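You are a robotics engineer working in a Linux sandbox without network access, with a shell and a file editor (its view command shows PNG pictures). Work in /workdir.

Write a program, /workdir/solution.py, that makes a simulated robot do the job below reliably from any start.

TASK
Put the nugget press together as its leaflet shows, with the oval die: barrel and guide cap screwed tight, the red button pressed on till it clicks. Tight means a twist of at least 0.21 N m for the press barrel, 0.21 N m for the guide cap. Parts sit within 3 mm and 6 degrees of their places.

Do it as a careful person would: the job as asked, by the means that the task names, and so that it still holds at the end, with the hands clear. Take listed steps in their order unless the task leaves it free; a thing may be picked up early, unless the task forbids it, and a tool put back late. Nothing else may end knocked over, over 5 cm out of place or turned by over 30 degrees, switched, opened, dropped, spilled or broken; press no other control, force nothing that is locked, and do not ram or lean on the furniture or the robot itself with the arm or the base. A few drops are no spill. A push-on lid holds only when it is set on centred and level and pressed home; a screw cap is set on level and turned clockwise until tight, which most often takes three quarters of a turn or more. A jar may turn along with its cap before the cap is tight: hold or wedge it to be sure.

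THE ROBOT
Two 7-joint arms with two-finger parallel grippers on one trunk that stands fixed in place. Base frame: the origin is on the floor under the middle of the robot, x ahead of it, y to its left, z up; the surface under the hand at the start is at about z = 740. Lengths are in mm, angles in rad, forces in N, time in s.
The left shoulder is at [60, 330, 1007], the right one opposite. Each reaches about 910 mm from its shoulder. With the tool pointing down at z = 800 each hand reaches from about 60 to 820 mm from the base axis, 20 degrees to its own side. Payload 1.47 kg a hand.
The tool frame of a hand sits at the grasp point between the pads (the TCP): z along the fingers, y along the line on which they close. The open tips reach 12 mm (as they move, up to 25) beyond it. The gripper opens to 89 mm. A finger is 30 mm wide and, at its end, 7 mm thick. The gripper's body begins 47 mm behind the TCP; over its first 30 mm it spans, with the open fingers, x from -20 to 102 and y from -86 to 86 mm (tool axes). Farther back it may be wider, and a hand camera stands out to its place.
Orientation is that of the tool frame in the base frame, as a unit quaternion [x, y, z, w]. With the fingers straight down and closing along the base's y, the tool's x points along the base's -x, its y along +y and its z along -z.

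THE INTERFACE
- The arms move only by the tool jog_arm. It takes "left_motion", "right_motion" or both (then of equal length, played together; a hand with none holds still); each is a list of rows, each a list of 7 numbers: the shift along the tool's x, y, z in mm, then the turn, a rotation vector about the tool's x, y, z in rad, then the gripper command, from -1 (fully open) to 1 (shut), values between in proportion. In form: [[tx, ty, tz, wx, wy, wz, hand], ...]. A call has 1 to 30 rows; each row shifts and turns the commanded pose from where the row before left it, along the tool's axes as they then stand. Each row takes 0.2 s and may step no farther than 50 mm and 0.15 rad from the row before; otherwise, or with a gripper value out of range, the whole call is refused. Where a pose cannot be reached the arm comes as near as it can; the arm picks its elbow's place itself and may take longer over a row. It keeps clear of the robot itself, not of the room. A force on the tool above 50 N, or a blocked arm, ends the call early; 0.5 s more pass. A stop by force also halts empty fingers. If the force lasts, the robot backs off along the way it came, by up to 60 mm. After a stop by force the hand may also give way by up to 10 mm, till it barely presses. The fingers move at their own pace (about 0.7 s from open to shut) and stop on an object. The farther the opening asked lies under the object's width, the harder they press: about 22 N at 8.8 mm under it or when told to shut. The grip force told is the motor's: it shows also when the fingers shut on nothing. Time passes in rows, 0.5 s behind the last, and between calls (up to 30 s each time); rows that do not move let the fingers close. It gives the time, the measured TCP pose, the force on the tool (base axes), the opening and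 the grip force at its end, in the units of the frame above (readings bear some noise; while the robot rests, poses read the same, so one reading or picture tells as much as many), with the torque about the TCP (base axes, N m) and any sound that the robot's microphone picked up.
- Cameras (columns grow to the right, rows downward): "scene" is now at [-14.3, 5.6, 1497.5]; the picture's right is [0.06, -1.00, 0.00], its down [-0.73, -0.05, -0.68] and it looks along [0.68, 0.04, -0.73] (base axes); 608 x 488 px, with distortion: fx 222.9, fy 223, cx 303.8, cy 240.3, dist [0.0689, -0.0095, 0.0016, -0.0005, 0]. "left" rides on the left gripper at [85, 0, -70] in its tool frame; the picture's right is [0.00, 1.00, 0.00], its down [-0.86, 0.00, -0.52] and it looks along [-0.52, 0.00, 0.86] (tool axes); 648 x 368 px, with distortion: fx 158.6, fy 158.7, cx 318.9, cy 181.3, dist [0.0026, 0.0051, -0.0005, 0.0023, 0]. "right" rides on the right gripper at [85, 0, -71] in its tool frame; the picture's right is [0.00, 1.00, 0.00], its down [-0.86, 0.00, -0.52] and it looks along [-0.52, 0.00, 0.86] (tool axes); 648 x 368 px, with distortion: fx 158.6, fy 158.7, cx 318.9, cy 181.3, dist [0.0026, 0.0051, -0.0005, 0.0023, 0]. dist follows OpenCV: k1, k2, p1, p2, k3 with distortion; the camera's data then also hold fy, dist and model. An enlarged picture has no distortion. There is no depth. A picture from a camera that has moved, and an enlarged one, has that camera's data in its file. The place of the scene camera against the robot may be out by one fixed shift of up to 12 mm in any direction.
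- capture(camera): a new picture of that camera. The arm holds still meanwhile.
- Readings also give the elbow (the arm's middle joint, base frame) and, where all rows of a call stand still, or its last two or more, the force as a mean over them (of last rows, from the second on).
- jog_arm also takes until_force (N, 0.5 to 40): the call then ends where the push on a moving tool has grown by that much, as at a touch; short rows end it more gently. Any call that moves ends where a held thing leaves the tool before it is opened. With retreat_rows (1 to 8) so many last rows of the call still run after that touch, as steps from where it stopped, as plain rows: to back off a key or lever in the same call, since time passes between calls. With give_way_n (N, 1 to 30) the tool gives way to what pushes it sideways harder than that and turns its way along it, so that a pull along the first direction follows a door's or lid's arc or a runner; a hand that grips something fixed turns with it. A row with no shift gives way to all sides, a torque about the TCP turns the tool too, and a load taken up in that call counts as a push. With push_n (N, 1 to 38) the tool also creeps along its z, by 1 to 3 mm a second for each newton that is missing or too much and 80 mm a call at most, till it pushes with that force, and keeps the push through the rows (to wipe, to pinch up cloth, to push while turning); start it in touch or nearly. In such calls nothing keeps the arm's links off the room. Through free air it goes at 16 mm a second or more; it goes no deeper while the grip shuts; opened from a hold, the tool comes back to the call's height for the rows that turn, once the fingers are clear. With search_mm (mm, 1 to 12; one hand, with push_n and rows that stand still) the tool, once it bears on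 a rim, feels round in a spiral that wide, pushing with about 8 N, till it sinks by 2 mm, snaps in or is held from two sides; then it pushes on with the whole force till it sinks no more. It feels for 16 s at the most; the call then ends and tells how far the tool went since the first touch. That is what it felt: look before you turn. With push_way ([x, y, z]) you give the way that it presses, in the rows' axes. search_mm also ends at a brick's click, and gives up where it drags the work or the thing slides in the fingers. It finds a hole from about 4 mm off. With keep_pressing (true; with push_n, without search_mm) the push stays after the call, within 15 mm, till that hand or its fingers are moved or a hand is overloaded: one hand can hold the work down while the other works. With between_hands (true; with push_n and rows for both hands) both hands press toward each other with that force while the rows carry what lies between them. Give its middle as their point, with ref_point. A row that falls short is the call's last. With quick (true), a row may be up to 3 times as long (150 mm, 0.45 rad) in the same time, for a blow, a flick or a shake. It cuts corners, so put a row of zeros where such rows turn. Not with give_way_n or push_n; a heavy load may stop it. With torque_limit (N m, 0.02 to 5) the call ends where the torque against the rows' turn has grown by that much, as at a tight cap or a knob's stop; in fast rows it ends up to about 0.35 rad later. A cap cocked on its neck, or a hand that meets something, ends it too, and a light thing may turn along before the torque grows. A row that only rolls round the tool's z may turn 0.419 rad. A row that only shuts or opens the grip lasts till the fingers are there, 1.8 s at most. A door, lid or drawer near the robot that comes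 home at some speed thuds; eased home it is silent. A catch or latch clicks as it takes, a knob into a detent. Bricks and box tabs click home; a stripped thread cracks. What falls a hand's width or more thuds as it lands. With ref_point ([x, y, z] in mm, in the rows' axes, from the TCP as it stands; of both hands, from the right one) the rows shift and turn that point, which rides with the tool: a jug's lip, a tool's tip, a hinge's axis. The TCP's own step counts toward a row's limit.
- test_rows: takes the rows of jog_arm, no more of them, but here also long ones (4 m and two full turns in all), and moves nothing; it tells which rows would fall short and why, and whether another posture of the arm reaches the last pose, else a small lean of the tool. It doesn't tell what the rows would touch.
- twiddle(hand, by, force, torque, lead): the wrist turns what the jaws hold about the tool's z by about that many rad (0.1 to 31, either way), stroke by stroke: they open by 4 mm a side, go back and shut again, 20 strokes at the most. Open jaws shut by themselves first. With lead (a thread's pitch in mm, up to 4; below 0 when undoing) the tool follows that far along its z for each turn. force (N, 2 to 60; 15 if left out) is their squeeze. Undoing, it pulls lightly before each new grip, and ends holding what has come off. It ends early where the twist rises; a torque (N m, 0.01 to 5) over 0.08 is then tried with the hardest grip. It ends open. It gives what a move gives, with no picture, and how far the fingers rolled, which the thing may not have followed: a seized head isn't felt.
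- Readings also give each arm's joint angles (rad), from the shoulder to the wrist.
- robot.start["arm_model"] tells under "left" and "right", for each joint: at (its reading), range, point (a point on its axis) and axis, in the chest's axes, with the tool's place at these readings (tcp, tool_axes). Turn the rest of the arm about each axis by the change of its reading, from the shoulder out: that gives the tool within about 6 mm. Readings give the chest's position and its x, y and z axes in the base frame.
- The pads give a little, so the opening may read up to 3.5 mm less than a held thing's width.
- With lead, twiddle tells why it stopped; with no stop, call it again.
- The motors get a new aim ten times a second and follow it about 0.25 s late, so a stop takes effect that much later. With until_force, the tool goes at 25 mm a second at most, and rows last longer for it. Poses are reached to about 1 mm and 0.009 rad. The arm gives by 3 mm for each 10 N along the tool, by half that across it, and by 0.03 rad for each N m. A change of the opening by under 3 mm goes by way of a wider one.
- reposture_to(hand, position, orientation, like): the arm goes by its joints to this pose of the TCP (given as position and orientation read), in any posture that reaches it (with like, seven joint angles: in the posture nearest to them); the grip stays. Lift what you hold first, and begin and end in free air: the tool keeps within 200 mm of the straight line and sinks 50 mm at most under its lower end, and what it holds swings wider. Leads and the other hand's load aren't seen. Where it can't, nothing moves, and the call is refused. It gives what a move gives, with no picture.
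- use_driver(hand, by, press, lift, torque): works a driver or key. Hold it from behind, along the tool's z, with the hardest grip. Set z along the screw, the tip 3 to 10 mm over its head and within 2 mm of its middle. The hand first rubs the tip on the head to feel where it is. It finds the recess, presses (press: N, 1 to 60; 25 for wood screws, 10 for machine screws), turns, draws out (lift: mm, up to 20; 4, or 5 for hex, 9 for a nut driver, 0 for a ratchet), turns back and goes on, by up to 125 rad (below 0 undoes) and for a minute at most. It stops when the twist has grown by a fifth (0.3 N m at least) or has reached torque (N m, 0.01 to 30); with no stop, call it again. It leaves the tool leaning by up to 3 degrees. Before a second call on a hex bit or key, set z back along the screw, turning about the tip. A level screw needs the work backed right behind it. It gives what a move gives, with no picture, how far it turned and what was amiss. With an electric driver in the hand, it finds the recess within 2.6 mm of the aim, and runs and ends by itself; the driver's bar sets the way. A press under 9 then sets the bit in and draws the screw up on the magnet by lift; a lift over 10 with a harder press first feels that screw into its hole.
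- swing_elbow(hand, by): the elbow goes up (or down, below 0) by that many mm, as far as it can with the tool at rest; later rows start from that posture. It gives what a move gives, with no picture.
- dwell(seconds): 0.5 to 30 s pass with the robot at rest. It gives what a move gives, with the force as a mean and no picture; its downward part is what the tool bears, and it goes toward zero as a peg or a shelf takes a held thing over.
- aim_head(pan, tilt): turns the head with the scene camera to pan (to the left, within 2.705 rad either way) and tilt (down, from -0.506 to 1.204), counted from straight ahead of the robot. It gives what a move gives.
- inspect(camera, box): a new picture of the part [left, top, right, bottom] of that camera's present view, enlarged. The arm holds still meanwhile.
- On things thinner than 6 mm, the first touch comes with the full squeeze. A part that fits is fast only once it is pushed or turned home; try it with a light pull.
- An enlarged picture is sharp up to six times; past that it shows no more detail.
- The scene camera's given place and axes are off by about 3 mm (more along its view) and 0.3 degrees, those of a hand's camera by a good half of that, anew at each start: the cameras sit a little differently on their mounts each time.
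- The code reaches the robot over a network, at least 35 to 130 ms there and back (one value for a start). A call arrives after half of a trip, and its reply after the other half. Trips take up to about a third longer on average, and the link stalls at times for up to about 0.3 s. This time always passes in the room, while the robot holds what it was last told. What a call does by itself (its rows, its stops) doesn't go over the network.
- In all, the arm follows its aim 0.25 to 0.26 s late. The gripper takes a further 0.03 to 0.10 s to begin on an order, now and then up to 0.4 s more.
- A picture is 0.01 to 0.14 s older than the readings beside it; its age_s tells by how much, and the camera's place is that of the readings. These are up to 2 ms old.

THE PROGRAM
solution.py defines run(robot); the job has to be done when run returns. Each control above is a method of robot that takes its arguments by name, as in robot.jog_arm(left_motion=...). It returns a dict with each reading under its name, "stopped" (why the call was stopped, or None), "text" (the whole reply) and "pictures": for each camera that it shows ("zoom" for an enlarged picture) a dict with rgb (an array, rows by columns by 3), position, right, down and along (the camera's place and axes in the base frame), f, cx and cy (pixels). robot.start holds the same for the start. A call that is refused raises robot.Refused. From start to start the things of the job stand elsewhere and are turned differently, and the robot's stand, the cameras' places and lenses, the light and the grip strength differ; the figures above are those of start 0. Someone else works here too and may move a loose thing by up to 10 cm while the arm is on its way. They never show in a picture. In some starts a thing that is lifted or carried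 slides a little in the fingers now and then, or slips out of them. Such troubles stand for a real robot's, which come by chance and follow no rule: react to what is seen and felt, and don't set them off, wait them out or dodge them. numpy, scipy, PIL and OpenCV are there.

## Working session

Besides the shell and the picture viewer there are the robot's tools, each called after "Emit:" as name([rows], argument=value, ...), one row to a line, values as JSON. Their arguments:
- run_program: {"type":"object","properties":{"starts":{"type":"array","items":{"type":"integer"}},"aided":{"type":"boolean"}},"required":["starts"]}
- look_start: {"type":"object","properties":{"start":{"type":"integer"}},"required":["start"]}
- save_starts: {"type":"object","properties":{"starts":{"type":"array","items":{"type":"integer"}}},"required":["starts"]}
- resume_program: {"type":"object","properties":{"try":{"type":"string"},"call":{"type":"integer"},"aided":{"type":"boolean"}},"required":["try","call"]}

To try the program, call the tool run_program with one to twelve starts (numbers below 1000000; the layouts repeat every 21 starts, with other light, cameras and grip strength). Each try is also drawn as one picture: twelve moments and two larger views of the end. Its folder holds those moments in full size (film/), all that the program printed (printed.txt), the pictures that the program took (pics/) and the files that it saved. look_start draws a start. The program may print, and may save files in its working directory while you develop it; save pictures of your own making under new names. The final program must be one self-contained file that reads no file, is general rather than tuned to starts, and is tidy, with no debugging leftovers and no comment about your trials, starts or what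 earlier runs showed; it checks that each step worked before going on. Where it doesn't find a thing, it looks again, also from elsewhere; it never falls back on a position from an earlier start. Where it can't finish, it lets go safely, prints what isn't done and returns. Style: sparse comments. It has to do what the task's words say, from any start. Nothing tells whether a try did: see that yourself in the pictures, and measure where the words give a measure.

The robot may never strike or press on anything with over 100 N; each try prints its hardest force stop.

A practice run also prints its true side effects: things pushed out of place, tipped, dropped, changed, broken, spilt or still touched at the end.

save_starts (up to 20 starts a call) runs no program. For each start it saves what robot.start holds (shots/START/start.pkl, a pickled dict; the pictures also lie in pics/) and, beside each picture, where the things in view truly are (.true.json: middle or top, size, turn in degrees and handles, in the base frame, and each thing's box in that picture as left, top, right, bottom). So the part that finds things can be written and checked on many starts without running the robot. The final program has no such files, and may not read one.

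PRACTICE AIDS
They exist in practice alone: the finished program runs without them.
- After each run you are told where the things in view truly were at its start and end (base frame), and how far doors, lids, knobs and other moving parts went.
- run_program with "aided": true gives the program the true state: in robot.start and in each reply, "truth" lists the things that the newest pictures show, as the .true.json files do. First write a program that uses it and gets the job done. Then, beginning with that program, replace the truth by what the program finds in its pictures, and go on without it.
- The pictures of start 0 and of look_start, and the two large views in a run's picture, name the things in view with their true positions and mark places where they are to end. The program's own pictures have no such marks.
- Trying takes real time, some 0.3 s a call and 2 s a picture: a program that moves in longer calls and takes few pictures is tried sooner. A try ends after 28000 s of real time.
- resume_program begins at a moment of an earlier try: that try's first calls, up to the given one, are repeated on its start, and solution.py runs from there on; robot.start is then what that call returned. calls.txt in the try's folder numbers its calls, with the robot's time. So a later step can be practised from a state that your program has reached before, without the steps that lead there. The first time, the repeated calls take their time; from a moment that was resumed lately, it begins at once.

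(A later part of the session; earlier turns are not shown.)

```bash
cd /workdir && cat src/d_motion.py src/e_bench.py
```

```text
# ---------------------------------------------------------------- moving

class Trouble(Exception):
    """A step did not go as planned."""


class FellShort(Trouble):
    """An arm did not reach a pose."""


class Lost(Trouble):
    """A part cannot be found or cannot be taken."""


@dataclass(eq=False)
class Grip:
    thing: Thing
    pose: np.ndarray  # of the tool, in the thing's frame
    width: float
    cost: float = 0.0

    @property
    def opening(self):
        return min(self.width + 22, max(self.width + 12, 80))


def leaning(azimuth, lean):
    """The tool's axes with the fingers leaning toward the azimuth and the camera on the far side."""
    return yaw(azimuth) @ pitch(-lean) @ np.diag([1.0, -1, -1, 1])


def azimuth_of(tool):
    return wrap(np.degrees(np.arctan2(tool[..., 1, 1], tool[..., 0, 1])) + 90)


def stretch(side, tool):
    """The distance from the shoulder to the wrist; the arm is straight at 649."""
    along = tool[..., :3, 2]
    arm = np.array([60, 330 * SIDE[side], 1007]) - place(tool) + 246.8 * along
    return np.hypot(np.sum(arm * along, -1), norm(np.cross(arm, along)) - 76)


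def twist(side, tool):
    """How far the hand is turned from the way its arm points."""
    return abs(wrap(azimuth_of(tool) - np.degrees(np.arctan2(tool[1, 3] - 330 * SIDE[side], tool[0, 3] - 60))))


def paced(poses, speed, turn):
    """Poses along a line of poses, at most `speed` and `turn` apart, easing in and out."""
    along = np.cumsum([0] + [max(norm(place(b) - place(a)) / speed, norm(turn_between(a, b)) / turn, 1e-6)
                             for a, b in zip(poses, poses[1:])])
    ticks = np.arange(1, np.ceil(along[-1]) + 3)
    steps = np.minimum(np.minimum(ticks, ticks[::-1]), 3)
    at = np.interp(np.cumsum(steps) / steps.sum() * along[-1], along, np.arange(len(poses)))
    legs = np.minimum(at.astype(int), len(poses) - 2)
    return [blend(poses[leg], poses[leg + 1], value - leg) for leg, value in zip(legs, at)]


def overpass(corners, body, relief, floor):
    """The lowest way along the corners on which the body's points stay above the floor and clear of all things."""
    path = [corners[0]]
    for a, b in zip(corners, corners[1:]):
        count = 1 + int(max(norm(place(b)[:2] - place(a)[:2]) / 12, norm(turn_between(a, b)) / 6))
        path.extend(blend(a, b, np.arange(1, count + 1) / count))
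    path = np.array(path)
    points = carry(path, body)
    heights = path[:, 2, 3] + np.maximum(relief.rise(points) + 15, floor - points[..., 2].min(1))
    heights[[0, -1]] = np.maximum(heights, path[:, 2, 3])[[0, -1]]
    heights = np.minimum(np.maximum.accumulate(heights), np.maximum.accumulate(heights[::-1])[::-1])
    apart = np.abs(np.subtract.outer(np.arange(len(path)), np.arange(len(path))))
    path[:, 2, 3] = np.max(heights - 25 * np.maximum(apart - 1, 0), 1)
    return np.array([corners[0], *path, corners[-1]])


def courses(side, start, goal, things, opening, load=None):
    """Ways up, across and down, the best of each kind first. A load goes low and round things rather than over them."""
    body, relief = hand_skin(opening, 18), Relief(things, 13)
    if load:
        body = np.vstack([body, carry(inv(load.pose), load.thing.skin[:300])])

    def way(*vias):
        return overpass([start, *vias, goal], body, relief, TABLE + (15 if load else 85))

    def cost(path):
        risk = np.ones(len(path))
        if load:
            points = carry(path @ inv(load.pose), load.thing.skin[:30])
            risk += (points[..., 2].min(1) - TABLE) / 20 + 3 * np.any(relief.under(points) > TABLE + 3, 1)
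        steps = np.maximum(norm(np.diff(place(path), axis=0)), 8)
        return steps @ (risk[1:] + risk[:-1]) + 500 * np.sum(np.maximum(stretch(side, path) - 634, 0))

    def detours(kind):
        low, high = sorted([start[1, 3], goal[1, 3]])
        paths = []
        for corner in lattice(np.arange(515, 700, 35), np.clip(np.arange(low - 70, high + 71, 35), -300, 340), [0]):
            before, after = (norm(place(end)[:2] - corner[:2]) for end in (start, goal))
            share = before / (before + after)
            vias = blend(start, goal, np.array({"even": [share], "early": [1], "late": [0], "upright": [0, 1]}[kind]))
            if kind == "upright":
                vias = np.array([leaning(azimuth_of(via), 10) for via in vias])
            vias[:, :3, 3] = *corner[:2], 0
            paths.append(way(*vias))
        return sorted(paths, key=cost)[:9:4]

    direct = way()
    simple = not load and stretch(side, direct).max() < 634
    if simple:
        yield direct
    even, early = detours("even"), detours("early")
    yield from sorted([even[0], early[0]] + [direct] * (not simple), key=cost)
    late, erect = detours("late"), detours("upright")
    yield from sorted([late[0], erect[0]], key=cost)
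    yield from sorted(even[1:] + early[1:] + late[1:] + erect[1:], key=cost)


def thinned(path, count=22):
    return [*path[::len(path) // count + 1], path[-1]]


class Rig:
    """The robot with its latest readings and what is known about its cameras."""

    def __init__(self, robot):
        self.robot, self.readings = robot, robot.start
        self.hands = {side: Hand(self, side) for side in SIDE}
        self.lenses = dict(robot.start["pictures"])
        self.mounts = {side: inv(hand.pose) @ camera_pose(self.lenses[side]) for side, hand in self.hands.items()}
        self.mounts["scene"] = np.eye(4)
        self.greys = {}

    def call(self, control, **arguments):
        try:
            reply = getattr(self.robot, control)(**arguments)
        except self.robot.Refused as refusal:
            raise Trouble(f"{control} was refused: {refusal}") from refusal
        if "left_position" in reply:
            self.readings = reply
        return reply

    def aim_head(self, pan, down):
        self.call("aim_head", pan=float(np.radians(pan)), tilt=float(np.radians(down)))
        self.lenses["scene"] = self.call("capture", camera="scene")["pictures"]["scene"]

    def view(self, camera, point, radius):
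        """An enlarged picture of what lies within the radius of a point."""
        self.call("dwell", seconds=0.6)
        hand, lens = self.hands.get(camera), self.lenses[camera]
        carrier = hand.pose if hand else camera_pose(lens)
        local = carry(inv(carrier @ self.mounts[camera]), point) + radius * np.array([[-1, -1, 0], [1, 1, 0]])
        local[:, 2] = np.maximum(local[:, 2], norm(local[:, :2]) / 2.5)
        corners, size = pixel(lens, local), np.array(lens["rgb"].shape[1::-1])
        half = np.clip(np.max(np.ptp(corners, axis=0) / size), 1 / 6, 1) * size / 2
        centre = np.clip(corners.mean(0), half, size - half)
        box = [int(value) for value in (*(centre - half), *(centre + half))]
        picture = self.call("inspect", camera=camera, box=box)["pictures"]["zoom"]
        view = View(picture, camera, carrier, self.mounts[camera], [(carrier, hand.width)] if hand else [])
        view.grey = self.greys.setdefault(camera, view.table_colour(point))
        return view


class Hand:
    def __init__(self, rig, side):
        self.rig, self.side = rig, side
        self.opening, self.load, self.parked = 89.0, None, False
        self.home = shift(540, 600 * SIDE[side], 1000) @ leaning(0, 10)

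    def read(self, name):
        return np.array(self.rig.readings[f"{self.side}_{name}"], float)

    @property
    def pose(self):
        turn = Rotation.from_quat(self.read("orientation"))
        return shift(*self.read("position")) @ spin(turn.as_rotvec(degrees=True))

    @property
    def held(self):
        """The pose of the thing in the fingers."""
        return self.pose @ inv(self.load.pose)

    @property
    def width(self):
        return float(self.read("grip_width"))

    @property
    def push(self):
        """How hard the hand presses down."""
        return float(self.read("contact_force")[2])

    def rows(self, path):
        grip = 1 - 2 * self.opening / 89
        return [[float(value) for value in (*place(inv(a) @ b), *np.radians(turn_between(a, b)), grip)]
                for a, b in zip([self.pose, *path], path)]

    def follow(self, path, **options):
        """Goes through the poses, a row each; gives why it was stopped, if it was."""
        rows = self.rows([*path, path[-1]])
        for first in range(0, len(rows), 30):
            reply = self.rig.call("jog_arm", **{f"{self.side}_motion": rows[first:first + 30]}, **options)
            self.parked = False
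            if self.load and self.width < 0.6 * self.load.width:
                raise Trouble(f"the {self.load.thing.name} slipped from the fingers")
            if reply["stopped"]:
                return reply["stopped"]
        if norm(place(self.pose) - place(path[-1])) > 8 and "out of reach" in reply["text"]:
            raise FellShort(f"the {self.side} hand fell short")
        return None

    def move(self, *legs, speed=30):
        """Goes through free air; each leg is a list of poses."""
        path = [self.pose]
        for leg in legs:
            if norm(place(leg[-1]) - place(path[-1])) > 1 or norm(turn_between(path[-1], leg[-1])) > 0.5:
                path += paced([path[-1], *leg], speed, 7)
        why = self.follow(path)
        if why:
            raise Trouble(f"the {self.side} hand was stopped: {why}")

    def feel(self, *poses, force=3.0, speed=4):
        """Goes slowly and stops at a touch; tells whether the way was free."""
        return not self.follow(paced([self.pose, *poses], speed, 3), until_force=force)

    def lift(self, height):
        return self.feel(raised(self.pose, height), force=8, speed=6)

    def settle(self, goal):
        for _ in range(4):
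            if norm(place(goal) - place(self.pose)) < 0.55 and norm(turn_between(self.pose, goal)) < 0.7:
                break
            self.feel(blend(self.pose, goal, 0.8), force=8)

    def grip(self, opening):
        if opening != self.opening:
            self.opening = opening
            self.rig.call("jog_arm", **{f"{self.side}_motion": self.rows([self.pose])})

    def go(self, goal, things, then=()):
        """Takes the first way on which the arm reaches the goal and then the other poses; tells if there is one."""
        if norm(place(goal) - place(self.pose)) < 3 and norm(turn_between(self.pose, goal)) < 3:
            return True
        for path in courses(self.side, self.pose, goal, things, round(self.width), self.load):
            if self.reaches([path[1], *thinned(path[2:]), *then]):
                self.move(list(path[1:2]), list(path[2:-1]), list(path[-1:]), speed=20 if self.load else 35)
                return True
            print("   no way", CALLS, self.side, show(goal), self.read("joint angles").round(2).tolist(), LAST[0]["text"][22:130].replace("\n", " "))  # DBG
        return False

    def travel(self, goal, things, then=()):
        """Goes to a pose; an empty hand that finds no way takes a fresh posture first."""
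        if self.go(goal, things, then):
            return
        if self.load or self.parked:
            raise Trouble(f"the {self.side} hand finds no way")
        self.park(things)
        self.travel(goal, things, then)

    def reaches(self, poses):
        return "fall short" not in self.rig.call("test_rows", **{f"{self.side}_motion": self.rows(poses)})["text"]

    def take_posture(self):
        """Goes home by the joints, elbow up and out, wrist in the middle of its roll."""
        orientation = Rotation.from_matrix(self.home[:3, :3]).as_quat().tolist()
        for height in (0, 0, 30, 60):
            with suppress(Trouble):
                self.rig.call("reposture_to", hand=self.side, position=place(raised(self.home, height)).tolist(),
                              orientation=orientation, like=[-1.0, 0.5, 0.7, 1.8, 0.3, 1.0, -0.3])
                break
        self.parked = norm(place(self.pose) - place(self.home)) < 70

    def park(self, things):
        for _ in range(9):
            if self.parked:
                return
            with suppress(FellShort):
                if self.go(self.home, things) or self.pose[2, 3] > 990 and self.pose[0, 3] < 600:
                    self.take_posture()
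                else:
                    high = raised(self.pose, max(1000 - self.pose[2, 3], 0))
                    self.move([high], [shift(min(560 - high[0, 3], 0)) @ high])
        raise Trouble(f"the {self.side} hand cannot get away")

    def view(self, point, radius):
        return self.rig.view(self.side, point, radius)


# ---------------------------------------------------------------- finding things

def clarity(thing):
    """A good match of a thing in a close look; steel and black show fainter edges."""
    return {PAN: 0.56, PISTON: 0.62, BARREL: 0.65, CAP: 0.67, HANDLE: 0.7}.get(thing, 0.78)


class Bench:
    """Knows where things are, and looks for them."""

    def __init__(self, rig):
        self.rig, self.poses, self.last_seen = rig, {}, {}

    @property
    def stand(self):
        return self.poses[STAND]

    def things(self, *but):
        return [(thing, pose) for thing, pose in self.poses.items() if thing not in but]

    def park(self, but=None):
        for hand in self.rig.hands.values():
            if hand is not but:
                hand.park(self.things())

    def find_stand(self):
        for head, y, within in ((None, 0, 3), ((0, 48), 0, 30), ((25, 48), 350, 30), ((-25, 48), -350, 30)):
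            if head:
                self.rig.aim_head(*head)
            middle = np.array([700, y, TABLE + 30])
            view = self.rig.view("scene", middle, 240)
            match, pose = search(view, STAND, upright(STAND, within=within), middle, (160, 260))
            print("stand", round(match, 2), pose is not None and show(pose), view.grey)  # DBG
            if match > 0.4:
                self.poses[STAND] = pose
                return
        raise Trouble("the stand is not to be seen")

    def overview(self):
        """The left and right halves of the table from the scene camera: pairs of a middle and a view."""
        self.park()
        middles = place(self.stand) + [[-75, 135, 10], [-75, -135, 10]]
        return [(middle, self.rig.view("scene", middle, 170)) for middle in middles]

    def find_leaflet(self, halves):
        views, others = [view for _, view in halves], self.things(LEAFLET)
        starts = ranked(result for turn in np.arange(-8, 8.1, 0.5) for result in peaks(
            views, LEAFLET, self.stand @ shift(90, 0, 1) @ yaw(turn) @ pitch(-60), spread(36, 60, 0, 1.5), 1.5, others))
        match, pose = best_of(views, LEAFLET, starts[:4], FLAT, others)
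        print("leaflet", round(match, 2), show(inv(self.stand) @ pose), cpu())  # DBG
        if match:
            self.poses[LEAFLET] = pose

    def standing(self, halves, thing):
        """The best (match, pose) of a thing that stands as it was laid out."""
        rests = upright(thing, within=45 if thing is PAN else 180)
        if thing in (DIE, NOODLE_DIE):
            rests = upright(thing, TABLE + BOARD.high[2]) + rests * (BOARD in self.poses)
        return best(search(view, thing, rests, middle, (175, 170), self.things(thing)) for middle, view in halves)

    def survey(self, halves, thing, least):
        match, pose = self.standing(halves, thing)
        print("survey", thing.name, round(match, 2), pose is not None and show(pose), cpu())  # DBG
        if match > least:
            self.poses[thing], self.last_seen[thing] = pose, [view.smooth for _, view in halves]

    def lookouts(self, side, height):
        """Poses from which a hand sees the stand from above and aslant, from as far round as it reaches."""
        points = []
        for back, lean, order in ((100, 45, 1), (10, 33, -1)):
            tools = [self.stand @ yaw(azimuth) @ shift(-back, 0, height) @ leaning(0, lean)
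                     for azimuth in range(-60, 61, 10)]
            tools = [tool for tool in tools if stretch(side, tool) < 622]
            points += (tools[:1] + tools[1:][-1:])[::order]
        return points

    def sight_stand(self, hand, tool):
        hand.travel(tool, self.things())
        view = hand.view(carry(self.stand, [-10, 0, 40]), 80)
        starts = [pose for z in (-4, 0, 4)
                  for _, pose in peaks([view], STAND, raised(self.stand, z), spread(22, 22, 0, 1.2), 1.2)]
        match, pose = best_of([view], STAND, starts, [5, 5, 5, 0.3, 0.3, 2])
        print("calib", hand.side, round(match, 2), show(pose), view.grey)  # DBG
        return {view: pose} if match > 0.4 else {}

    def calibrate(self):
        """Measures the stand's place and the hand cameras' mounts, and corrects the scene camera by them."""
        rough, sightings = self.stand, {}
        for hand in self.rig.hands.values():
            for tool in self.lookouts(hand.side, 170):
                with suppress(Trouble):
                    sightings |= self.sight_stand(hand, tool)
            hand.park(self.things())
        if any(sum(view.camera == side for view in sightings) < 2 for side in SIDE):
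            raise Trouble("the hand cameras do not see the stand well")
        stand = calibrate(sightings, STAND, rough, self.rig.mounts)
        error = shift(*(place(stand) - place(rough)))
        self.poses = {thing: error @ pose for thing, pose in self.things()} | {STAND: stand}
        scene = camera_pose(self.rig.lenses["scene"])
        self.rig.mounts["scene"] = inv(scene) @ error @ scene @ self.rig.mounts["scene"]
        print("calibrated", show(stand), [round(view.match(STAND, stand), 2) for view in sightings], cpu())  # DBG

    def near(self, view, thing, span):
        """The best (match, pose) of a thing about where it was last seen; in doubt it has stayed there."""
        pose, others = self.poses[thing], self.things(thing)
        stayed = best_of([view], thing, [pose], FLAT, others)
        if stayed[0] > 0.9 * clarity(thing):
            return stayed
        moved = search(view, thing, [shift(*-place(pose)[:2]) @ pose], place(pose), (span, span), others)
        return moved if moved[0] > stayed[0] + 0.07 else stayed

    def track(self, view, thing, span):
        match, pose = self.near(view, thing, span)
        print("  track", thing.name, round(match, 2), pose is not None and show(pose)); true(thing.name)  # DBG
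        if match < 0.35:
            del self.poses[thing]
            raise Trouble(f"the {thing.name} is not where it was")
        self.poses[thing] = pose

    def refresh(self, loose, wanted):
        """Sees whether the loose things are still in their places; the wanted one is left for a closer search."""
        halves = self.overview()
        for thing in loose:
            if thing in self.poses and any(self.near(view, thing, 4)[0] > 0.4 for _, view in halves):
                if tilt(self.poses[thing]) < 3 and self.poses[thing][2, 3] < TABLE + 3:
                    self.last_seen[thing] = [view.smooth for _, view in halves]
            elif thing in self.poses or thing is not wanted:
                self.survey(halves, thing, 0.5)
        return halves

    def look_at(self, thing, pose):
        """Two views of a thing from well apart, by the hand that sees it best."""
        others, middle = self.things(thing), carry(pose, thing.middle)
        things, points = [*others, (thing, pose)], carry(pose, thing.skin[:60])
        relief, pairs = Relief(things, 13), []
        for side, hand in self.rig.hands.items():
            stations = []
            for azimuth, (back, lean) in itertools.product(range(-80, 81, 20), ((25, 33), (115, 45))):
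                tool = shift(*middle) @ yaw(azimuth) @ shift(-back, 0, 25 + thing.radius) @ leaning(0, lean)
                tool = raised(tool, max(0, relief.rise(carry(tool, hand_skin(80, 18))) + 25))
                if stretch(side, tool) < 622 and twist(side, tool) < 80:
                    eye = place(tool @ self.rig.mounts[side])
                    seen = 1 - hidden(eye, [(tool, 80)], points, others).mean()
                    stations.append((seen * min(1, 200 / norm(eye - middle)), unit(eye - middle), tool))
            for (one, ray, tool), (two, other_ray, other_tool) in itertools.combinations(stations, 2):
                worth = np.sqrt(one * two) * np.minimum(abs(ray - other_ray)[:2], 0.38).sum() * (1.5 - hand.parked / 2)
                pairs.append((worth - abs(azimuth_of(tool) - azimuth_of(other_tool)) / 5000, (hand, tool, other_tool)))
        if not pairs:
            return []
        hand, *tools = best(pairs)[1]
        self.park(but=hand)
        views = []
        for tool in sorted(tools, key=lambda tool: norm(place(tool) - place(hand.pose))):
            hand.travel(tool, things)
            hand.grip(max(hand.opening, 80))
            views.append(hand.view(middle, 1.3 * thing.radius + 15))
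        return views

    def examine(self, thing, pose, berths=()):
        """Takes a close look where a thing seems to be, in one of its berths or anyhow; tells whether it is there."""
        self.poses.pop(thing, None)
        views, others, middle = self.look_at(thing, pose), self.things(), carry(pose, thing.middle)
        if not views:
            return False
        slack, (enough, sure) = [2, 2, 2, 2, 2, 5], clarity(thing) * np.array([0.65, 0.83])
        berths = [berth for berth in berths if norm(carry(berth, thing.middle) - middle) < 70]
        match, found = best_of(views, thing, berths[:1], slack, others)
        if match < sure:
            starts = ranked(result for berth in (*berths, pose)
                            for result in peaks(views, thing, berth, spread(4, 4, 1, 1), 1, others))
            starts = starts[:3] + [climb(views, thing, start, others) for start in starts[:2]]
            match, found = best([(match + 0.02, found), best_of(views, thing, starts, slack, others)])
        if match < sure:
            match, found = best([(match, found), *rummage(views, thing, middle, [12 + thing.radius / 5] * 2, others)])
        print("  examine", thing.name, round(match, 2), found is not None and show(found), CALLS, cpu()); true(thing.name)  # DBG
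        if match > enough:
            self.poses[thing] = thing.tidy(found)
        return match > enough

    def suspects(self, halves, thing, berths):
        """Poses worth a close look for a thing that is missing."""
        match, pose = self.standing(halves, thing)
        print("  standing", round(match, 2), pose is not None and show(pose), cpu())  # DBG
        if match > 0.6:
            yield pose
        found = [(match, pose)]
        for (_, view), earlier in zip(halves, self.last_seen.get(thing, ())):
            view.compare(earlier)
        for middle, view in halves:
            found += rummage([view], thing, middle, (190, 180), self.things())
            found += [(view.match(thing, berth, self.things()), berth) for berth in berths]
        print("  suspects", [(round(float(m), 2), show(p).round().tolist()) for m, p in sorted(found, key=lambda r: -r[0])[:5] if m], cpu()); true(thing.name)  # DBG
        yield from ranked(result for result in found if result[0] > 0.22)[:8]
        yield berths[0]
        for hand in self.rig.hands.values():
            for tool in self.lookouts(hand.side, 240)[:2]:
                self.park(but=hand)
                hand.travel(tool, self.things())
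                middle = carry(self.stand, [-30, 0, 0])
                found = rummage([hand.view(middle, 190)], thing, middle, (150, 200), self.things())
                print("  suspects", hand.side, [(round(float(m), 2), show(p).round().tolist()) for m, p in sorted(found, key=lambda r: -r[0])[:5]], cpu())  # DBG
                yield from ranked(result for result in found if result[0] > 0.35)[:3]

    def find(self, halves, thing, berths):
        tried = []
        for pose in self.suspects(halves, thing, berths):
            middle = carry(pose, thing.middle)
            if all(norm(middle - other) > 12 for other in tried):
                tried.append(middle)
                if self.examine(thing, pose, berths):
                    return
        raise Lost(f"the {thing.name} is nowhere to be seen")
```

```bash
cd /workdir && cat src/f_plan.py
```

```text
# ---------------------------------------------------------------- planning

@dataclass(eq=False)
class Part:
    """Heights are those of the part's foot above the table."""
    thing: Thing
    seat: np.ndarray  # its final pose in the stand's frame
    mouth: float      # where it meets what it goes on or into
    stop: float       # where lowering it ends
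    width: float      # between the pads
    bites: list       # the pads' lowest corner, ahead of the part's axis and above its foot, and the hand's lean
    holds: list       # other places to take it by: a frame with y between the pads, and the width there
    side: float = 0   # its tilt when it lies on its side, if it can
    screwed: bool = False

    def grips(self):
        """The grips by which it can be put on the press."""
        azimuths = {PAN: [0], HANDLE: [0, 180]}.get(self.thing, range(0, 360, 10))
        tip = shift(15, 0, -tip_depth(self.width))
        return [Grip(self.thing, yaw(azimuth) @ shift(x, 0, z) @ leaning(0, lean) @ tip, self.width, 0.5 * rank)
                for azimuth in azimuths for rank, (x, z, lean) in enumerate(self.bites)]

    def handholds(self, pose):
        """The grips from above by which it can be moved, however it lies."""
        azimuths = [0, 180] if self.thing in (PAN, HANDLE) else np.arange(0, 360, 20)
        grips = []
        for (frame, width), x, depth in itertools.product(self.holds, (0, -9, 9), (8, 4)):
            tools = yaw(azimuths)[:, None] @ frame @ leaning(0, np.arange(0, 360, 10))
            for tool in tools.reshape(-1, 4, 4) @ shift(x, 0, depth - tip_depth(width)):
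                _, roll, down = (pose @ tool)[2, :3]
                if abs(roll) < 0.45 and down < -0.25:
                    grips.append(Grip(self.thing, tool, width, 1 + 6 * abs(roll) + abs(x) / 15 + 3 / depth))
        return grips


def across(z, width):
    return shift(z=z), width


def endways(length):
    return shift(z=length / 2) @ spin([90, 0, 0]), length


def bites(z, *leans):
    return [(-2, z, lean) for lean in leans]


PARTS = [
    Part(PAN, shift(0.5, 0, 14), 14, 14, 28, [(-73, 3.5, 30), (-74, 3.5, 22), (-69, 3.5, 42), (-62, 3.5, 58)],
         [across(12, 75), (shift(-65, 0, 14), 28)]),
    Part(DIE, shift(z=50) @ yaw(90), 64, 63, 52.5, bites(1, 25, 32), [across(4.5, 52.5)]),
    Part(BARREL, shift(z=56), 64, 62, 55.5, bites(33, 30, 38),
         [across(42, 55.5), across(20, 58), endways(66)], 90, screwed=True),
    Part(PISTON, shift(z=56), 122, 56, 9.5, bites(80, 30, 38), [across(45, 9.5), across(70, 9.5), across(7, 48)], 100),
    Part(CAP, shift(z=113), 178, 119, 62.5, bites(1.5, 35, 42),
         [across(6, 62.5), across(20, 33.5), endways(26)], screwed=True),
    Part(SLEEVE, shift(z=139), 178, 139, 19, bites(1.5, 35, 28, 42), [across(7, 19), endways(14)], 90),
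    Part(HANDLE, shift(z=153) @ yaw(90), 178, 153, 22, bites(1.5, 35, 42, 49, 56),
         [across(7, 22), (shift(30, 0, 7), 22), endways(14)]),
    Part(BUTTON, shift(z=168), 178, 168, 21, bites(3, 35, 28, 42), [across(7, 21), endways(15.5)], 90)]
PITCH, STROKE = 3.0, 70.0
LANE = Thing("lane", [Slab((-190, -75), (-45, 45), (0, 20))], spacing=8)


def hover(pose, grip):
    """How far a hand has to rise from a grip to be clear above the thing."""
    fingers = carry(pose @ grip.pose, hand_corners(grip.opening))
    return carry(pose, grip.thing.skin[:500])[:, 2].max() - fingers[:, 2].min() + 25


def cheapest(options):
    return sorted((option for option in options if option[0] < np.inf), key=lambda option: option[0])


class Planner:
    """Weighs the ways to take a part and to bring it somewhere. An option is (cost, side, grip, route)."""

    def __init__(self, part, bench):
        self.part, self.stand, self.things, self.costs = part, bench.stand, bench.things(part.thing), {}

    @staticmethod
    def posture(side, tool):
        """The cost of a stretched arm and a twisted wrist."""
        far, turn = stretch(side, tool), twist(side, tool)
        return 4 * ramp(far, 590, 638) ** 2 + (turn / 80) ** 2 if far < 638 and turn < 110 else np.inf

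    def crowding(self, tool, grip):
        """The cost of having little room for the open hand."""
        key = grip.width, np.round(tool + 1e-3, 1).tobytes()
        if key not in self.costs:
            points = carry(raised(tool, 4), hand_skin(grip.opening))
            rooms = np.array([clearance(points, [thing], 15) for thing in self.things])
            cost = 5 * np.sum(ramp(rooms, 15, 2) ** 2) + ramp(clearance(points, [(NEIGHBOURS, self.stand)]), 10, -15)
            free = rooms.min() > 2 and clearance(carry(tool, WRIST_SKIN), [(TABLES, self.stand)]) > 10
            self.costs[key] = cost if free else np.inf
        return self.costs[key]

    def strain(self, side, tools, grip):
        cost = max(self.posture(side, tool) for tool in tools)
        return cost + max(self.crowding(tool, grip) for tool in tools) if cost < np.inf else cost

    def pick(self, side, pose, grip):
        """The cost of coming down on the part and taking it."""
        top = hover(pose, grip)
        tools = [raised(pose @ grip.pose, height) for height in (0, top / 2, top, top + 40, top + 80)]
        cost = grip.cost + self.strain(side, tools[:3], grip)
        if cost == np.inf or any(self.crowding(tool, grip) == np.inf for tool in tools[3:]):
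            return np.inf
        points = np.vstack([carry(tool, hand_skin(grip.opening)) for tool in tools[:2]])
        return cost if clearance(points, [(grip.thing, pose)]) > 1.5 else np.inf

    @staticmethod
    def within_reach(pose, grips):
        for grip, side in itertools.product(grips, SIDE):
            tool = pose @ grip.pose
            if Planner.posture(side, tool) < np.inf and carry(tool, hand_corners(grip.width))[:, 2].min() > TABLE - 0.5:
                yield side, grip

    def deliveries(self, pose, grips, routes):
        """The options for taking the part along one of the routes, the best first."""
        options = []
        for side, grip in self.within_reach(pose, grips):
            cost = self.pick(side, pose, grip)
            for route in routes if cost < np.inf else ():
                turn = abs(azimuth_of(route[0] @ grip.pose) - azimuth_of(pose @ grip.pose))
                strain = self.strain(side, [step @ grip.pose for step in route], grip)
                options.append((cost + strain + turn / 180, side, grip, route))
        print("  options", sum(o[0] < np.inf for o in options), sorted(round(float(o[0]), 1) for o in options)[:3], cpu())  # DBG
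        return cheapest(options)

    def releases(self, grip):
        """The best few (cost, pose at the origin) in which to let the part go: best where it ends upright."""
        thing, leans = grip.thing, np.arange(-44.0, 87, 2)
        tools = leaning(0, leans)
        poses = tools @ inv(grip.pose)
        tilts = np.minimum(tilt(poses), 180 - tilt(poses)) if thing.flips else tilt(poses)
        basin = np.degrees(np.arctan2(thing.high[1], thing.middle[2])) * (1.0 if thing is CAP else 0.55)
        feet = carry(poses, thing.skin[:1500])[..., 2].min(1)
        lowest = np.minimum(feet, carry(tools, hand_corners(grip.width))[..., 2].min(1) - 1)
        tipping, off_side = tilts / basin, abs(tilts - self.part.side)
        costs = np.select([tipping < 1, off_side < 10, tilts > 170],
                          [2 * tipping + 6 * tipping ** 6, 12 + off_side / 5, 24], np.inf)
        costs += np.where(feet - lowest < 18, (feet - lowest) / 3, np.inf) + 3 * ramp(abs(leans - 25), 30, 65) ** 2
        found = []
        while len(found) < 3 and costs.min() < np.inf:
            index = costs.argmin()
            middle = carry(poses[index], thing.middle)
            found.append((costs[index], shift(-middle[0], -middle[1], TABLE - lowest[index]) @ poses[index]))
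            costs[abs(leans - leans[index]) < 9] = np.inf
        return found

    def spots(self, pose, others):
        """A dozen free places on the table, each with a cost."""
        free = Relief(others, 3).heights < TABLE + 1
        points = carry(self.stand, lattice(np.arange(-180, 21, 10), np.arange(-220, 221, 10), [0]))
        rooms = 2 * cv2.distanceTransform(free.astype(np.uint8), cv2.DIST_L2, 5)[Relief.cells(points)]
        ways, spots = norm(points[:, :2] - place(pose)[:2]) / 120, []
        for index in np.argsort(ways + 6 * ramp(rooms - self.part.thing.high[1], 50, 0)):
            if len(spots) < 12 and all(norm(points[index, :2] - spot) > 40 for _, spot in spots):
                spots.append((ways[index], points[index, :2]))
        return spots

    def landings(self, side, grip, spots, others, bound=np.inf):
        """The options for setting the part down, turned so that it is easy to take again."""
        options, thing = [], grip.thing
        for (cost, rest), (way, spot), azimuth in itertools.product(self.releases(grip), spots, range(-90, 91, 30)):
            there = shift(*spot) @ yaw(azimuth) @ rest
            total = cost + way + self.posture(side, there @ grip.pose)
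            if thing in (PAN, HANDLE) or abs(tilt(there) - self.part.side) < 10 < self.part.side:
                total += abs(wrap(heading(there @ pitch(-tilt(there))), thing.period or 180)) / 25
            if total < bound:
                room = clearance(carry(there, thing.skin[:300]), others, 40)
                total += 5 * ramp(room, 40, 8) ** 2 + self.crowding(there @ grip.pose, grip) if room > 8 else np.inf
                options.append((total, side, grip, [raised(there, 20), there]))
                bound = min(bound, total + 1.5)
        return options

    def removals(self, pose, keep_clear):
        """The options for moving the part to a free place, and for standing it up if it has fallen."""
        others, options, hopes = [*self.things, *keep_clear], [], []
        for side, grip in self.within_reach(pose, self.part.grips() + self.part.handholds(pose)):
            release = min((cost for cost, _ in self.releases(grip)), default=np.inf)
            hopes.append((grip.cost + self.posture(side, pose @ grip.pose) + release, side, grip))
        spots, tried = self.spots(pose, others), 0
        for _, side, grip in cheapest(hopes):
            cost = self.pick(side, pose, grip)
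            if cost < np.inf:
                found = cheapest(self.landings(side, grip, spots, others))[:2]
                options += [(cost + total, *rest) for total, *rest in found]
                tried += 1
            if tried >= 15 and len(options) >= 24:
                break
        print("  removals", len(hopes), tried, sorted(round(float(o[0]), 1) for o in options)[:5], cpu())  # DBG
        return cheapest(options)
```

```bash
cd /workdir && cat src/g_job.py
```

```text
# ---------------------------------------------------------------- the job

class Job:
    def __init__(self, robot):
        self.rig = Rig(robot)
        self.bench = Bench(self.rig)
        self.done, self.fast, self.attempts = [], set(), Counter()

    def berths(self, part):
        """The poses in which a part may be on the press, its seat first."""
        seat = self.bench.stand @ part.seat
        if part.thing is PAN:
            return [seat @ shift(-back) @ yaw(turn) for back in range(0, 90, 6) for turn in (0, -5, 5)]
        return [raised(seat, height) @ yaw(turn) for height in np.arange(0, part.mouth + 2 - part.seat[2, 3], 3)
                for turn in np.arange(0, part.thing.period or 1, 10 if part.thing is DIE else 6)]

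    def entered(self, part, pose):
        return tilt(pose) < 12 and any(norm(place(pose) - place(berth)) < 8 for berth in self.berths(part))

    def placed(self, part, share):
        """Whether a part is in its place, within a share of 3 mm and 6 degrees, and fast if it has to be."""
        if part.thing not in self.bench.poses or (part.screwed or part.thing is BUTTON) and part not in self.fast:
            return False
        off = inv(self.bench.stand @ part.seat) @ self.bench.poses[part.thing]
        turn = abs(wrap(heading(off), part.thing.period)) if part.thing.period else 0
        return norm(place(off) * [1, 1, 0.7]) < 3 * share and max(tilt(off), turn) < 6 * share

    def routes(self, part):
        """The ways onto the press: the part's poses, from the first in free air on."""
        seat, pose = self.bench.stand @ part.seat, self.bench.poses[part.thing]
        if part.thing is PAN:
            return [[seat @ shift(x, 0, z) for x, z in ((-100, 6), (-35, 6), (-25, 2), (0, 0))]]
        turns = range(0, 360, part.thing.period or 10)
        if self.entered(part, pose):
            turns = [heading(inv(seat) @ pose)]
            turns = np.round(np.divide(turns, 180)) * 180 if part.thing.period else turns
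        if part.thing is DIE:
            turns = np.add(turns, 2)  # it turns back a little as it drops into the ring
        ends = [raised(seat @ yaw(turn), part.stop - part.seat[2, 3]) for turn in turns]
        return [[raised(end, part.mouth + 16 - part.stop), end] + [end @ yaw(-STROKE)] * part.screwed for end in ends]

    def choose(self, options):
        """The first of the options that the arm can carry out; kinds that have been tried before cost more."""
        def kind(_, side, grip, route):
            return side, grip.thing, round(grip.cost, 1), round(azimuth_of(route[0] @ grip.pose) / 30)

        self.bench.park()
        options = sorted(options, key=lambda option: option[0] + self.attempts[kind(*option)] ** 2)
        for option in options[:8] + options[8:120:4]:
            _, side, grip, route = option
            hand, pose, others = self.rig.hands[side], self.bench.poses[grip.thing], self.bench.things(grip.thing)
            start, tools = pose @ grip.pose, [step @ grip.pose for step in route]
            above = raised(start, hover(pose, grip))
            approach = next(courses(side, hand.pose, above, self.bench.things(), round(grip.opening)))
            approach = [*thinned(approach[1:], 7), start]
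            ways = itertools.islice(courses(side, start, tools[0], others, round(grip.width), grip), 5)
            if hand.reaches(approach) and any(hand.reaches([*approach, *thinned(way[1:], 15), *tools]) for way in ways):
                print("  plan", grip.thing.name, side, grip.width, "az/lean", [(round(azimuth_of(t)), round(lean_of(t))) for t in (start, tools[0])], show(route[-1]), cpu())  # DBG
                self.attempts[kind(*option)] += 1
                return hand, grip, route
            print("  no reach", side, [(round(azimuth_of(t)), round(lean_of(t))) for t in (start, tools[0])], LAST[0]["text"][:160])  # DBG
        return None

    def grasp(self, hand, grip, loose):
        """Takes hold of a thing; one that lies loose is looked at twice on the way down."""
        thing, bench = grip.thing, self.bench
        height = hover(bench.poses[thing], grip)
        hand.grip(grip.opening)
        tool = bench.poses[thing] @ grip.pose
        hand.travel(raised(tool, height), bench.things(), then=[tool])
        for level, span, next_level in ((height, 10, 5), (5, 4, 0)):
            if loose:
                bench.track(hand.view(carry(bench.poses[thing], thing.middle), thing.radius + 3 * span), thing, span)
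            tool = bench.poses[thing] @ grip.pose
            hand.settle(raised(tool, level))
            if not hand.feel(raised(tool, next_level), speed=5 if next_level else 2):
                hand.lift(1)
                if hand.pose[2, 3] > tool[2, 3] + 5:
                    del bench.poses[thing]
                    raise Trouble(f"the fingers met something on their way to the {thing.name}")
            elif not next_level:
                hand.settle(tool)
        print("  at grip", place(hand.pose) - place(tool), hand.read("contact_force"))  # DBG
        hand.grip(0)
        print("  width", hand.width, hand.read("grip_force"), hand.read("contact_force"))  # DBG
        held = inv(hand.pose) @ bench.poses.pop(thing)
        if abs(hand.width - grip.width) > 4:
            raise Trouble(f"the fingers missed the {thing.name}")
        held[1, 3] = inv(grip.pose)[1, 3]
        hand.load = replace(grip, pose=inv(held))

    def weigh_up(self, hand):
        """Looks how the part lies in the fingers, in which it may have slid and turned."""
        thing, others = hand.load.thing, self.bench.things()
        view = hand.view(carry(hand.held, thing.middle), thing.radius + 15)
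        axes, slack = yaw(azimuth_of(hand.pose)), [1.5, 0.4, 1.0, 0.3, 1.5, 2]
        match, pose = best_of([view], thing, [hand.held], slack, others, axes)
        print("  held", round(match, 2), show(pose), "was", show(hand.held)); true(thing.name)  # DBG
        if match < 0.9 * clarity(thing):
            pad, offsets = carry(hand.pose, [0, 0, 15]), carry(axes, spread(14, 0, 10, 1) - [0, 0, 4])
            slid = ranked(result for angle in range(-21, 22, 3) for result in peaks(
                [view], thing, about(pad, spin(axes[:3, 1] * angle)) @ hand.held, offsets, 1, others, 2))
            match, pose = best([(match + 0.1, pose), best_of([view], thing, slid[:6], slack, others, axes)])
            print("  slid?", round(match, 2), show(pose))  # DBG
        if match < 0.37:
            raise Trouble(f"the {thing.name} has shifted in the fingers")
        hand.load.pose = inv(pose) @ hand.pose

    def release(self, hand, opening=None):
        grip, pose = hand.load, hand.held
        self.bench.poses[grip.thing], hand.load = pose, None
        hand.grip(opening or grip.opening)
        hand.lift(hover(pose, grip))

    def set_down(self, hand, route):
        thing = hand.load.thing
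        hand.travel(route[0] @ hand.load.pose, self.bench.things(), then=[route[1] @ hand.load.pose])
        self.lower(hand, route[1])
        print("  set down", show(hand.held), hand.read("contact_force"))  # DBG
        self.release(hand)
        self.bench.examine(thing, self.bench.poses[thing])

    def move_aside(self, part):
        """Moves a part to a free place, standing it up as far as it can; tells whether there was a way."""
        poses, lanes = self.bench.poses, []
        if not self.done and part.thing is not PAN:
            lanes = [(LANE, self.bench.stand), (LANE, poses[PAN] @ shift(30))]
        plan = self.choose(Planner(part, self.bench).removals(poses[part.thing], lanes))
        if plan:
            hand, grip, route = plan
            self.grasp(hand, grip, loose=True)
            hand.lift(12)
            self.set_down(hand, route)
        return bool(plan)

    def free_hands(self):
        """Puts down whatever a hand still holds after a mishap."""
        for hand in self.rig.hands.values():
            if hand.load and hand.width > 3:
                hand.load = replace(hand.load, width=round(hand.width))
                part = next(part for part in PARTS if part.thing is hand.load.thing)
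                if not self.entered(part, hand.held):
                    planner, others = Planner(part, self.bench), self.bench.things()
                    options = cheapest(planner.landings(hand.side, hand.load, planner.spots(hand.held, others), others))
                    for *_, route in options[:10]:
                        if hand.reaches([step @ hand.load.pose for step in route]):
                            self.set_down(hand, route)
                            break
                    else:
                        hand.feel(raised(hand.pose, TABLE - hand.pose[2, 3]))
            if hand.load or hand.opening == 0:
                hand.load = None
                hand.grip(min(hand.width + 22, 89))
                hand.lift(30)

    def lower(self, hand, pose, slack=7):
        """Lowers the part until it bears; tells whether it got to within the slack of the pose."""
        goal = pose @ hand.load.pose
        if hand.pose[2, 3] > goal[2, 3] + 8:
            hand.feel(raised(goal, 5), speed=3)
        for _ in range(3):
            if hand.push < 4:
                hand.feel(raised(goal, -4), speed=1.5)
            print("  lowered", show(hand.held), hand.read("contact_force"))  # DBG
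            if hand.pose[2, 3] < goal[2, 3] + 3.5:
                break
        return hand.pose[2, 3] < goal[2, 3] + slack

    def slide_in(self, hand, route):
        tools = [step @ hand.load.pose for step in route]
        hand.feel(*tools[1:3], speed=4)
        hand.feel(raised(tools[3], 2), speed=2)
        print("  slid", show(hand.held), hand.read("contact_force"))  # DBG
        if norm(place(hand.pose)[:2] - place(tools[3])[:2]) > 6:
            return False
        return self.lower(hand, route[3])

    def stroke(self, hand, begin, angle, pace, limit):
        """One clockwise stroke along the thread; gives the angle turned and whether the torque stopped it."""
        before, axis = azimuth_of(hand.pose), place(self.bench.stand)
        arc = [raised(turned(begin, axis, -a), -PITCH * a / 360) for a in np.linspace(0, angle, 8)[1:]]
        why = hand.follow(paced([hand.pose, *arc], 3, pace), torque_limit=limit)
        print("  twist", round(before - azimuth_of(hand.pose)), why and why[:16], hand.read("contact_force"), hand.read("wrist_torque") * 100, hand.width)  # DBG
        return before - azimuth_of(hand.pose), "torque" in (why or "") or abs(hand.read("wrist_torque")[2]) > 0.3

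    def regrip(self, hand, begin):
        load, hand.load = hand.load, None
        hand.grip(load.opening)
        hand.move([begin])
        hand.settle(begin)
        hand.grip(0)
        hand.load = load

    def screw(self, hand, part, start):
        """Turns the part stroke by stroke until it is tight."""
        top, travel = start @ hand.load.pose, start[2, 3] - TABLE - part.seat[2, 3]
        begin, total = raised(top, -0.7), 0.0
        for _ in range(18):
            angle, tight = self.stroke(hand, begin, STROKE, 5 if PITCH * total / 360 < travel - 1 else 2.8, 0.3)
            total += angle
            begin = raised(top, -min(PITCH * total / 360, travel))
            self.regrip(hand, begin)
            if tight:
                angle, tight = self.stroke(hand, begin, 22, 0.85, 0.45)
                total += angle
                if tight:
                    print("  tight after", round(total))  # DBG
                    self.fast.add(part)
                    return
                self.regrip(hand, begin)

    def unscrew(self, hand, part):
        """Undoes a part that has got tight before it was home."""
        begin = turned(hand.pose, place(self.bench.stand), -STROKE)
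        for _ in range(11):
            self.regrip(hand, begin)
            self.stroke(hand, begin, -STROKE, 5, 1.0)
            begin = raised(begin, PITCH * STROKE / 360)
        self.fast.discard(part)

    def install(self, part):
        """Puts a part on the press, or puts it right there; tells whether there was a way."""
        thing, pose = part.thing, self.bench.poses[part.thing]
        plan = self.choose(Planner(part, self.bench).deliveries(pose, part.grips(), self.routes(part)))
        if not plan:
            return False
        hand, grip, route = plan
        entered = self.entered(part, pose)
        self.grasp(hand, grip, loose=not entered)
        if entered and part.screwed and part in self.fast:
            self.unscrew(hand, part)
            entered = False
        elif entered and thing is not PAN:
            route[1] = raised(route[1], min(0, pose[2, 3] - route[1][2, 3]))
        elif not entered:
            hand.lift(12)
        slack = 7 if part.screwed else max(7, (part.mouth - part.stop) / 2)
        for miss in ((0, 0), (0, 0), (1.5, 0), (-1.5, 0), (0, 1.5), (0, -1.5)):
            steps = [shift(*miss) @ step for step in route]
            if entered and thing is PAN:
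                hand.feel(raised(hand.pose, 2), steps[0] @ hand.load.pose, force=8)
            if not entered or thing is PAN:
                hand.travel(steps[0] @ hand.load.pose, self.bench.things(), [step @ hand.load.pose for step in steps])
                self.weigh_up(hand)
                hand.settle(steps[0] @ hand.load.pose)
            if self.slide_in(hand, steps) if thing is PAN else self.lower(hand, steps[1], slack):
                break
            entered = thing is PAN
            if not entered:
                hand.feel(steps[0] @ hand.load.pose, force=8)
        else:
            raise Trouble(f"the {thing.name} does not go on")
        if part.screwed:
            self.screw(hand, part, route[1])
        if thing is BUTTON:
            hand.feel(raised(hand.pose, -10), force=6, speed=1)
            self.fast.add(part)
        self.release(hand, part.width + 10 if thing is DIE else None)
        return True

    def true_up(self, die):
        """Spreads the fingertips in the die's hole, and so centres it in the ring and turns it into line."""
        pose, seat = self.bench.poses[DIE], self.bench.stand @ die.seat
        pose = shift(*place(pose)) @ yaw(heading(pose))
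        turn = np.clip(wrap(heading(seat) - heading(pose), 180), -40, 40)
        goal = shift(*place(seat)[:2], pose[2, 3]) @ yaw(heading(pose) + turn)
        tips = [grip for grip in replace(die, width=6, bites=[(-3.8, 8, 25), (-3, 8, 30)]).grips()
                if abs(wrap(azimuth_of(grip.pose), 180)) > 85]
        plan = self.choose(Planner(die, self.bench).deliveries(pose, tips, [[goal]]))
        if not plan:
            return False
        hand, grip, _ = plan
        hand.grip(4)
        hand.travel(raised(pose @ grip.pose, 20), self.bench.things())
        hand.settle(raised(pose @ grip.pose, 20))
        hand.feel(raised(pose @ grip.pose, -6.5), speed=2)
        print("  in hole", place(hand.pose) - place(pose @ grip.pose), hand.read("contact_force"))  # DBG
        hand.grip(30)
        print("  spread", hand.width, hand.read("grip_force"), hand.read("contact_force"))  # DBG
        hand.feel(*(blend(pose, goal, np.linspace(0.2, 1, 5)) @ inv(pose) @ hand.pose), force=10, speed=1)
        print("  turned", show(hand.pose), hand.width, hand.read("contact_force"), hand.read("wrist_torque") * 100)  # DBG
        hand.grip(4)
        hand.lift(30)
        return True

    def in_lane(self, pan):
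        """The parts that stand in the way of sliding the pan in."""
        steps = self.routes(pan)[0]
        body = np.vstack([PAN.skin[:500], carry(pan.grips()[0].pose, hand_skin(50))])
        swept = carry(blend(steps[0], steps[-1], np.linspace(0, 1, 12) ** 2), body).reshape(-1, 3)
        return [part for part in PARTS[1:] if part not in self.done and part.thing in self.bench.poses
                and clearance(swept, [(part.thing, self.bench.poses[part.thing])]) < 2.5]

    def beside(self, part):
        """The loose parts close to a part, the closest first."""
        points = carry(self.bench.poses[part.thing], part.thing.skin[:300])
        gaps = {other: clearance(points, [(other.thing, self.bench.poses[other.thing])], 70) for other in PARTS
                if other is not part and other not in self.done and other.thing in self.bench.poses}
        return [other for other in sorted(gaps, key=gaps.get) if gaps[other] < 70]

    def check(self, part):
        berths = self.berths(part)
        self.bench.examine(part.thing, berths[0], berths)

    def advance(self, part):
        """Does the next thing that brings a part nearer to its seat."""
        thing, bench = part.thing, self.bench
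        self.free_hands()
        if not (thing in bench.poses and self.entered(part, bench.poses[thing])):
            halves = bench.refresh([NOODLE_DIE, *(other.thing for other in PARTS if other not in self.done)], thing)
            if thing not in bench.poses:
                bench.find(halves, thing, self.berths(part))
                if self.placed(part, 0.7):
                    return
        for other in self.in_lane(part)[:1] if thing is PAN else ():
            if self.move_aside(other) or any(self.move_aside(next_to) for next_to in self.beside(other)):
                return
        if thing is DIE and self.entered(part, bench.poses[thing]) and self.true_up(part) or self.install(part):
            self.check(part)
        elif not any(self.move_aside(other) for other in [part, *self.beside(part)]):
            del bench.poses[thing]
            raise Lost(f"no hand can take the {thing.name}")

    def complete(self, part):
        tries = 0
        while not self.placed(part, 0.72 if tries < 3 else 1):
            if tries >= 16:
                raise Trouble(f"the {part.thing.name} could not be put in its place")
            tries += 1
            print(part.thing.name, CALLS, cpu(), self.rig.readings["clock"])  # DBG
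            try:
                self.advance(part)
            except Trouble as trouble:
                print("TROUBLE", CALLS, [(h.side, show(h.pose), h.width) for h in self.rig.hands.values() if not h.parked])  # DBG
                print(f"Trying again: {trouble}.")
                tries += 5 * isinstance(trouble, Lost)

    def prepare(self):
        for hand in self.rig.hands.values():
            hand.take_posture()
        self.bench.park()
        self.bench.find_stand()
        halves = self.bench.overview()
        self.bench.find_leaflet(halves)
        for thing in (DIE, NOODLE_DIE, BOARD, BARREL, PISTON, CAP, PAN, SLEEVE, HANDLE, BUTTON):
            self.bench.survey(halves, thing, 0.4)
        self.bench.calibrate()

    def work(self):
        self.prepare()
        for part in PARTS:
            self.complete(part)
            self.done.append(part)
        for part in PARTS:
            if part.thing in (PAN, HANDLE):
                with suppress(Trouble):
                    self.check(part)
                self.complete(part)


def run(robot):
    job = Job(robot)
    for step in (job.work, job.free_hands, job.bench.park):
        try:
            step()
        except Trouble as trouble:
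            print(f"Stopped: {trouble}.")
    missing = [part.thing.name for part in PARTS if not job.placed(part, 1)]
    print(f"Not in place: {', '.join(missing)}." if missing else "The press is put together.")
```

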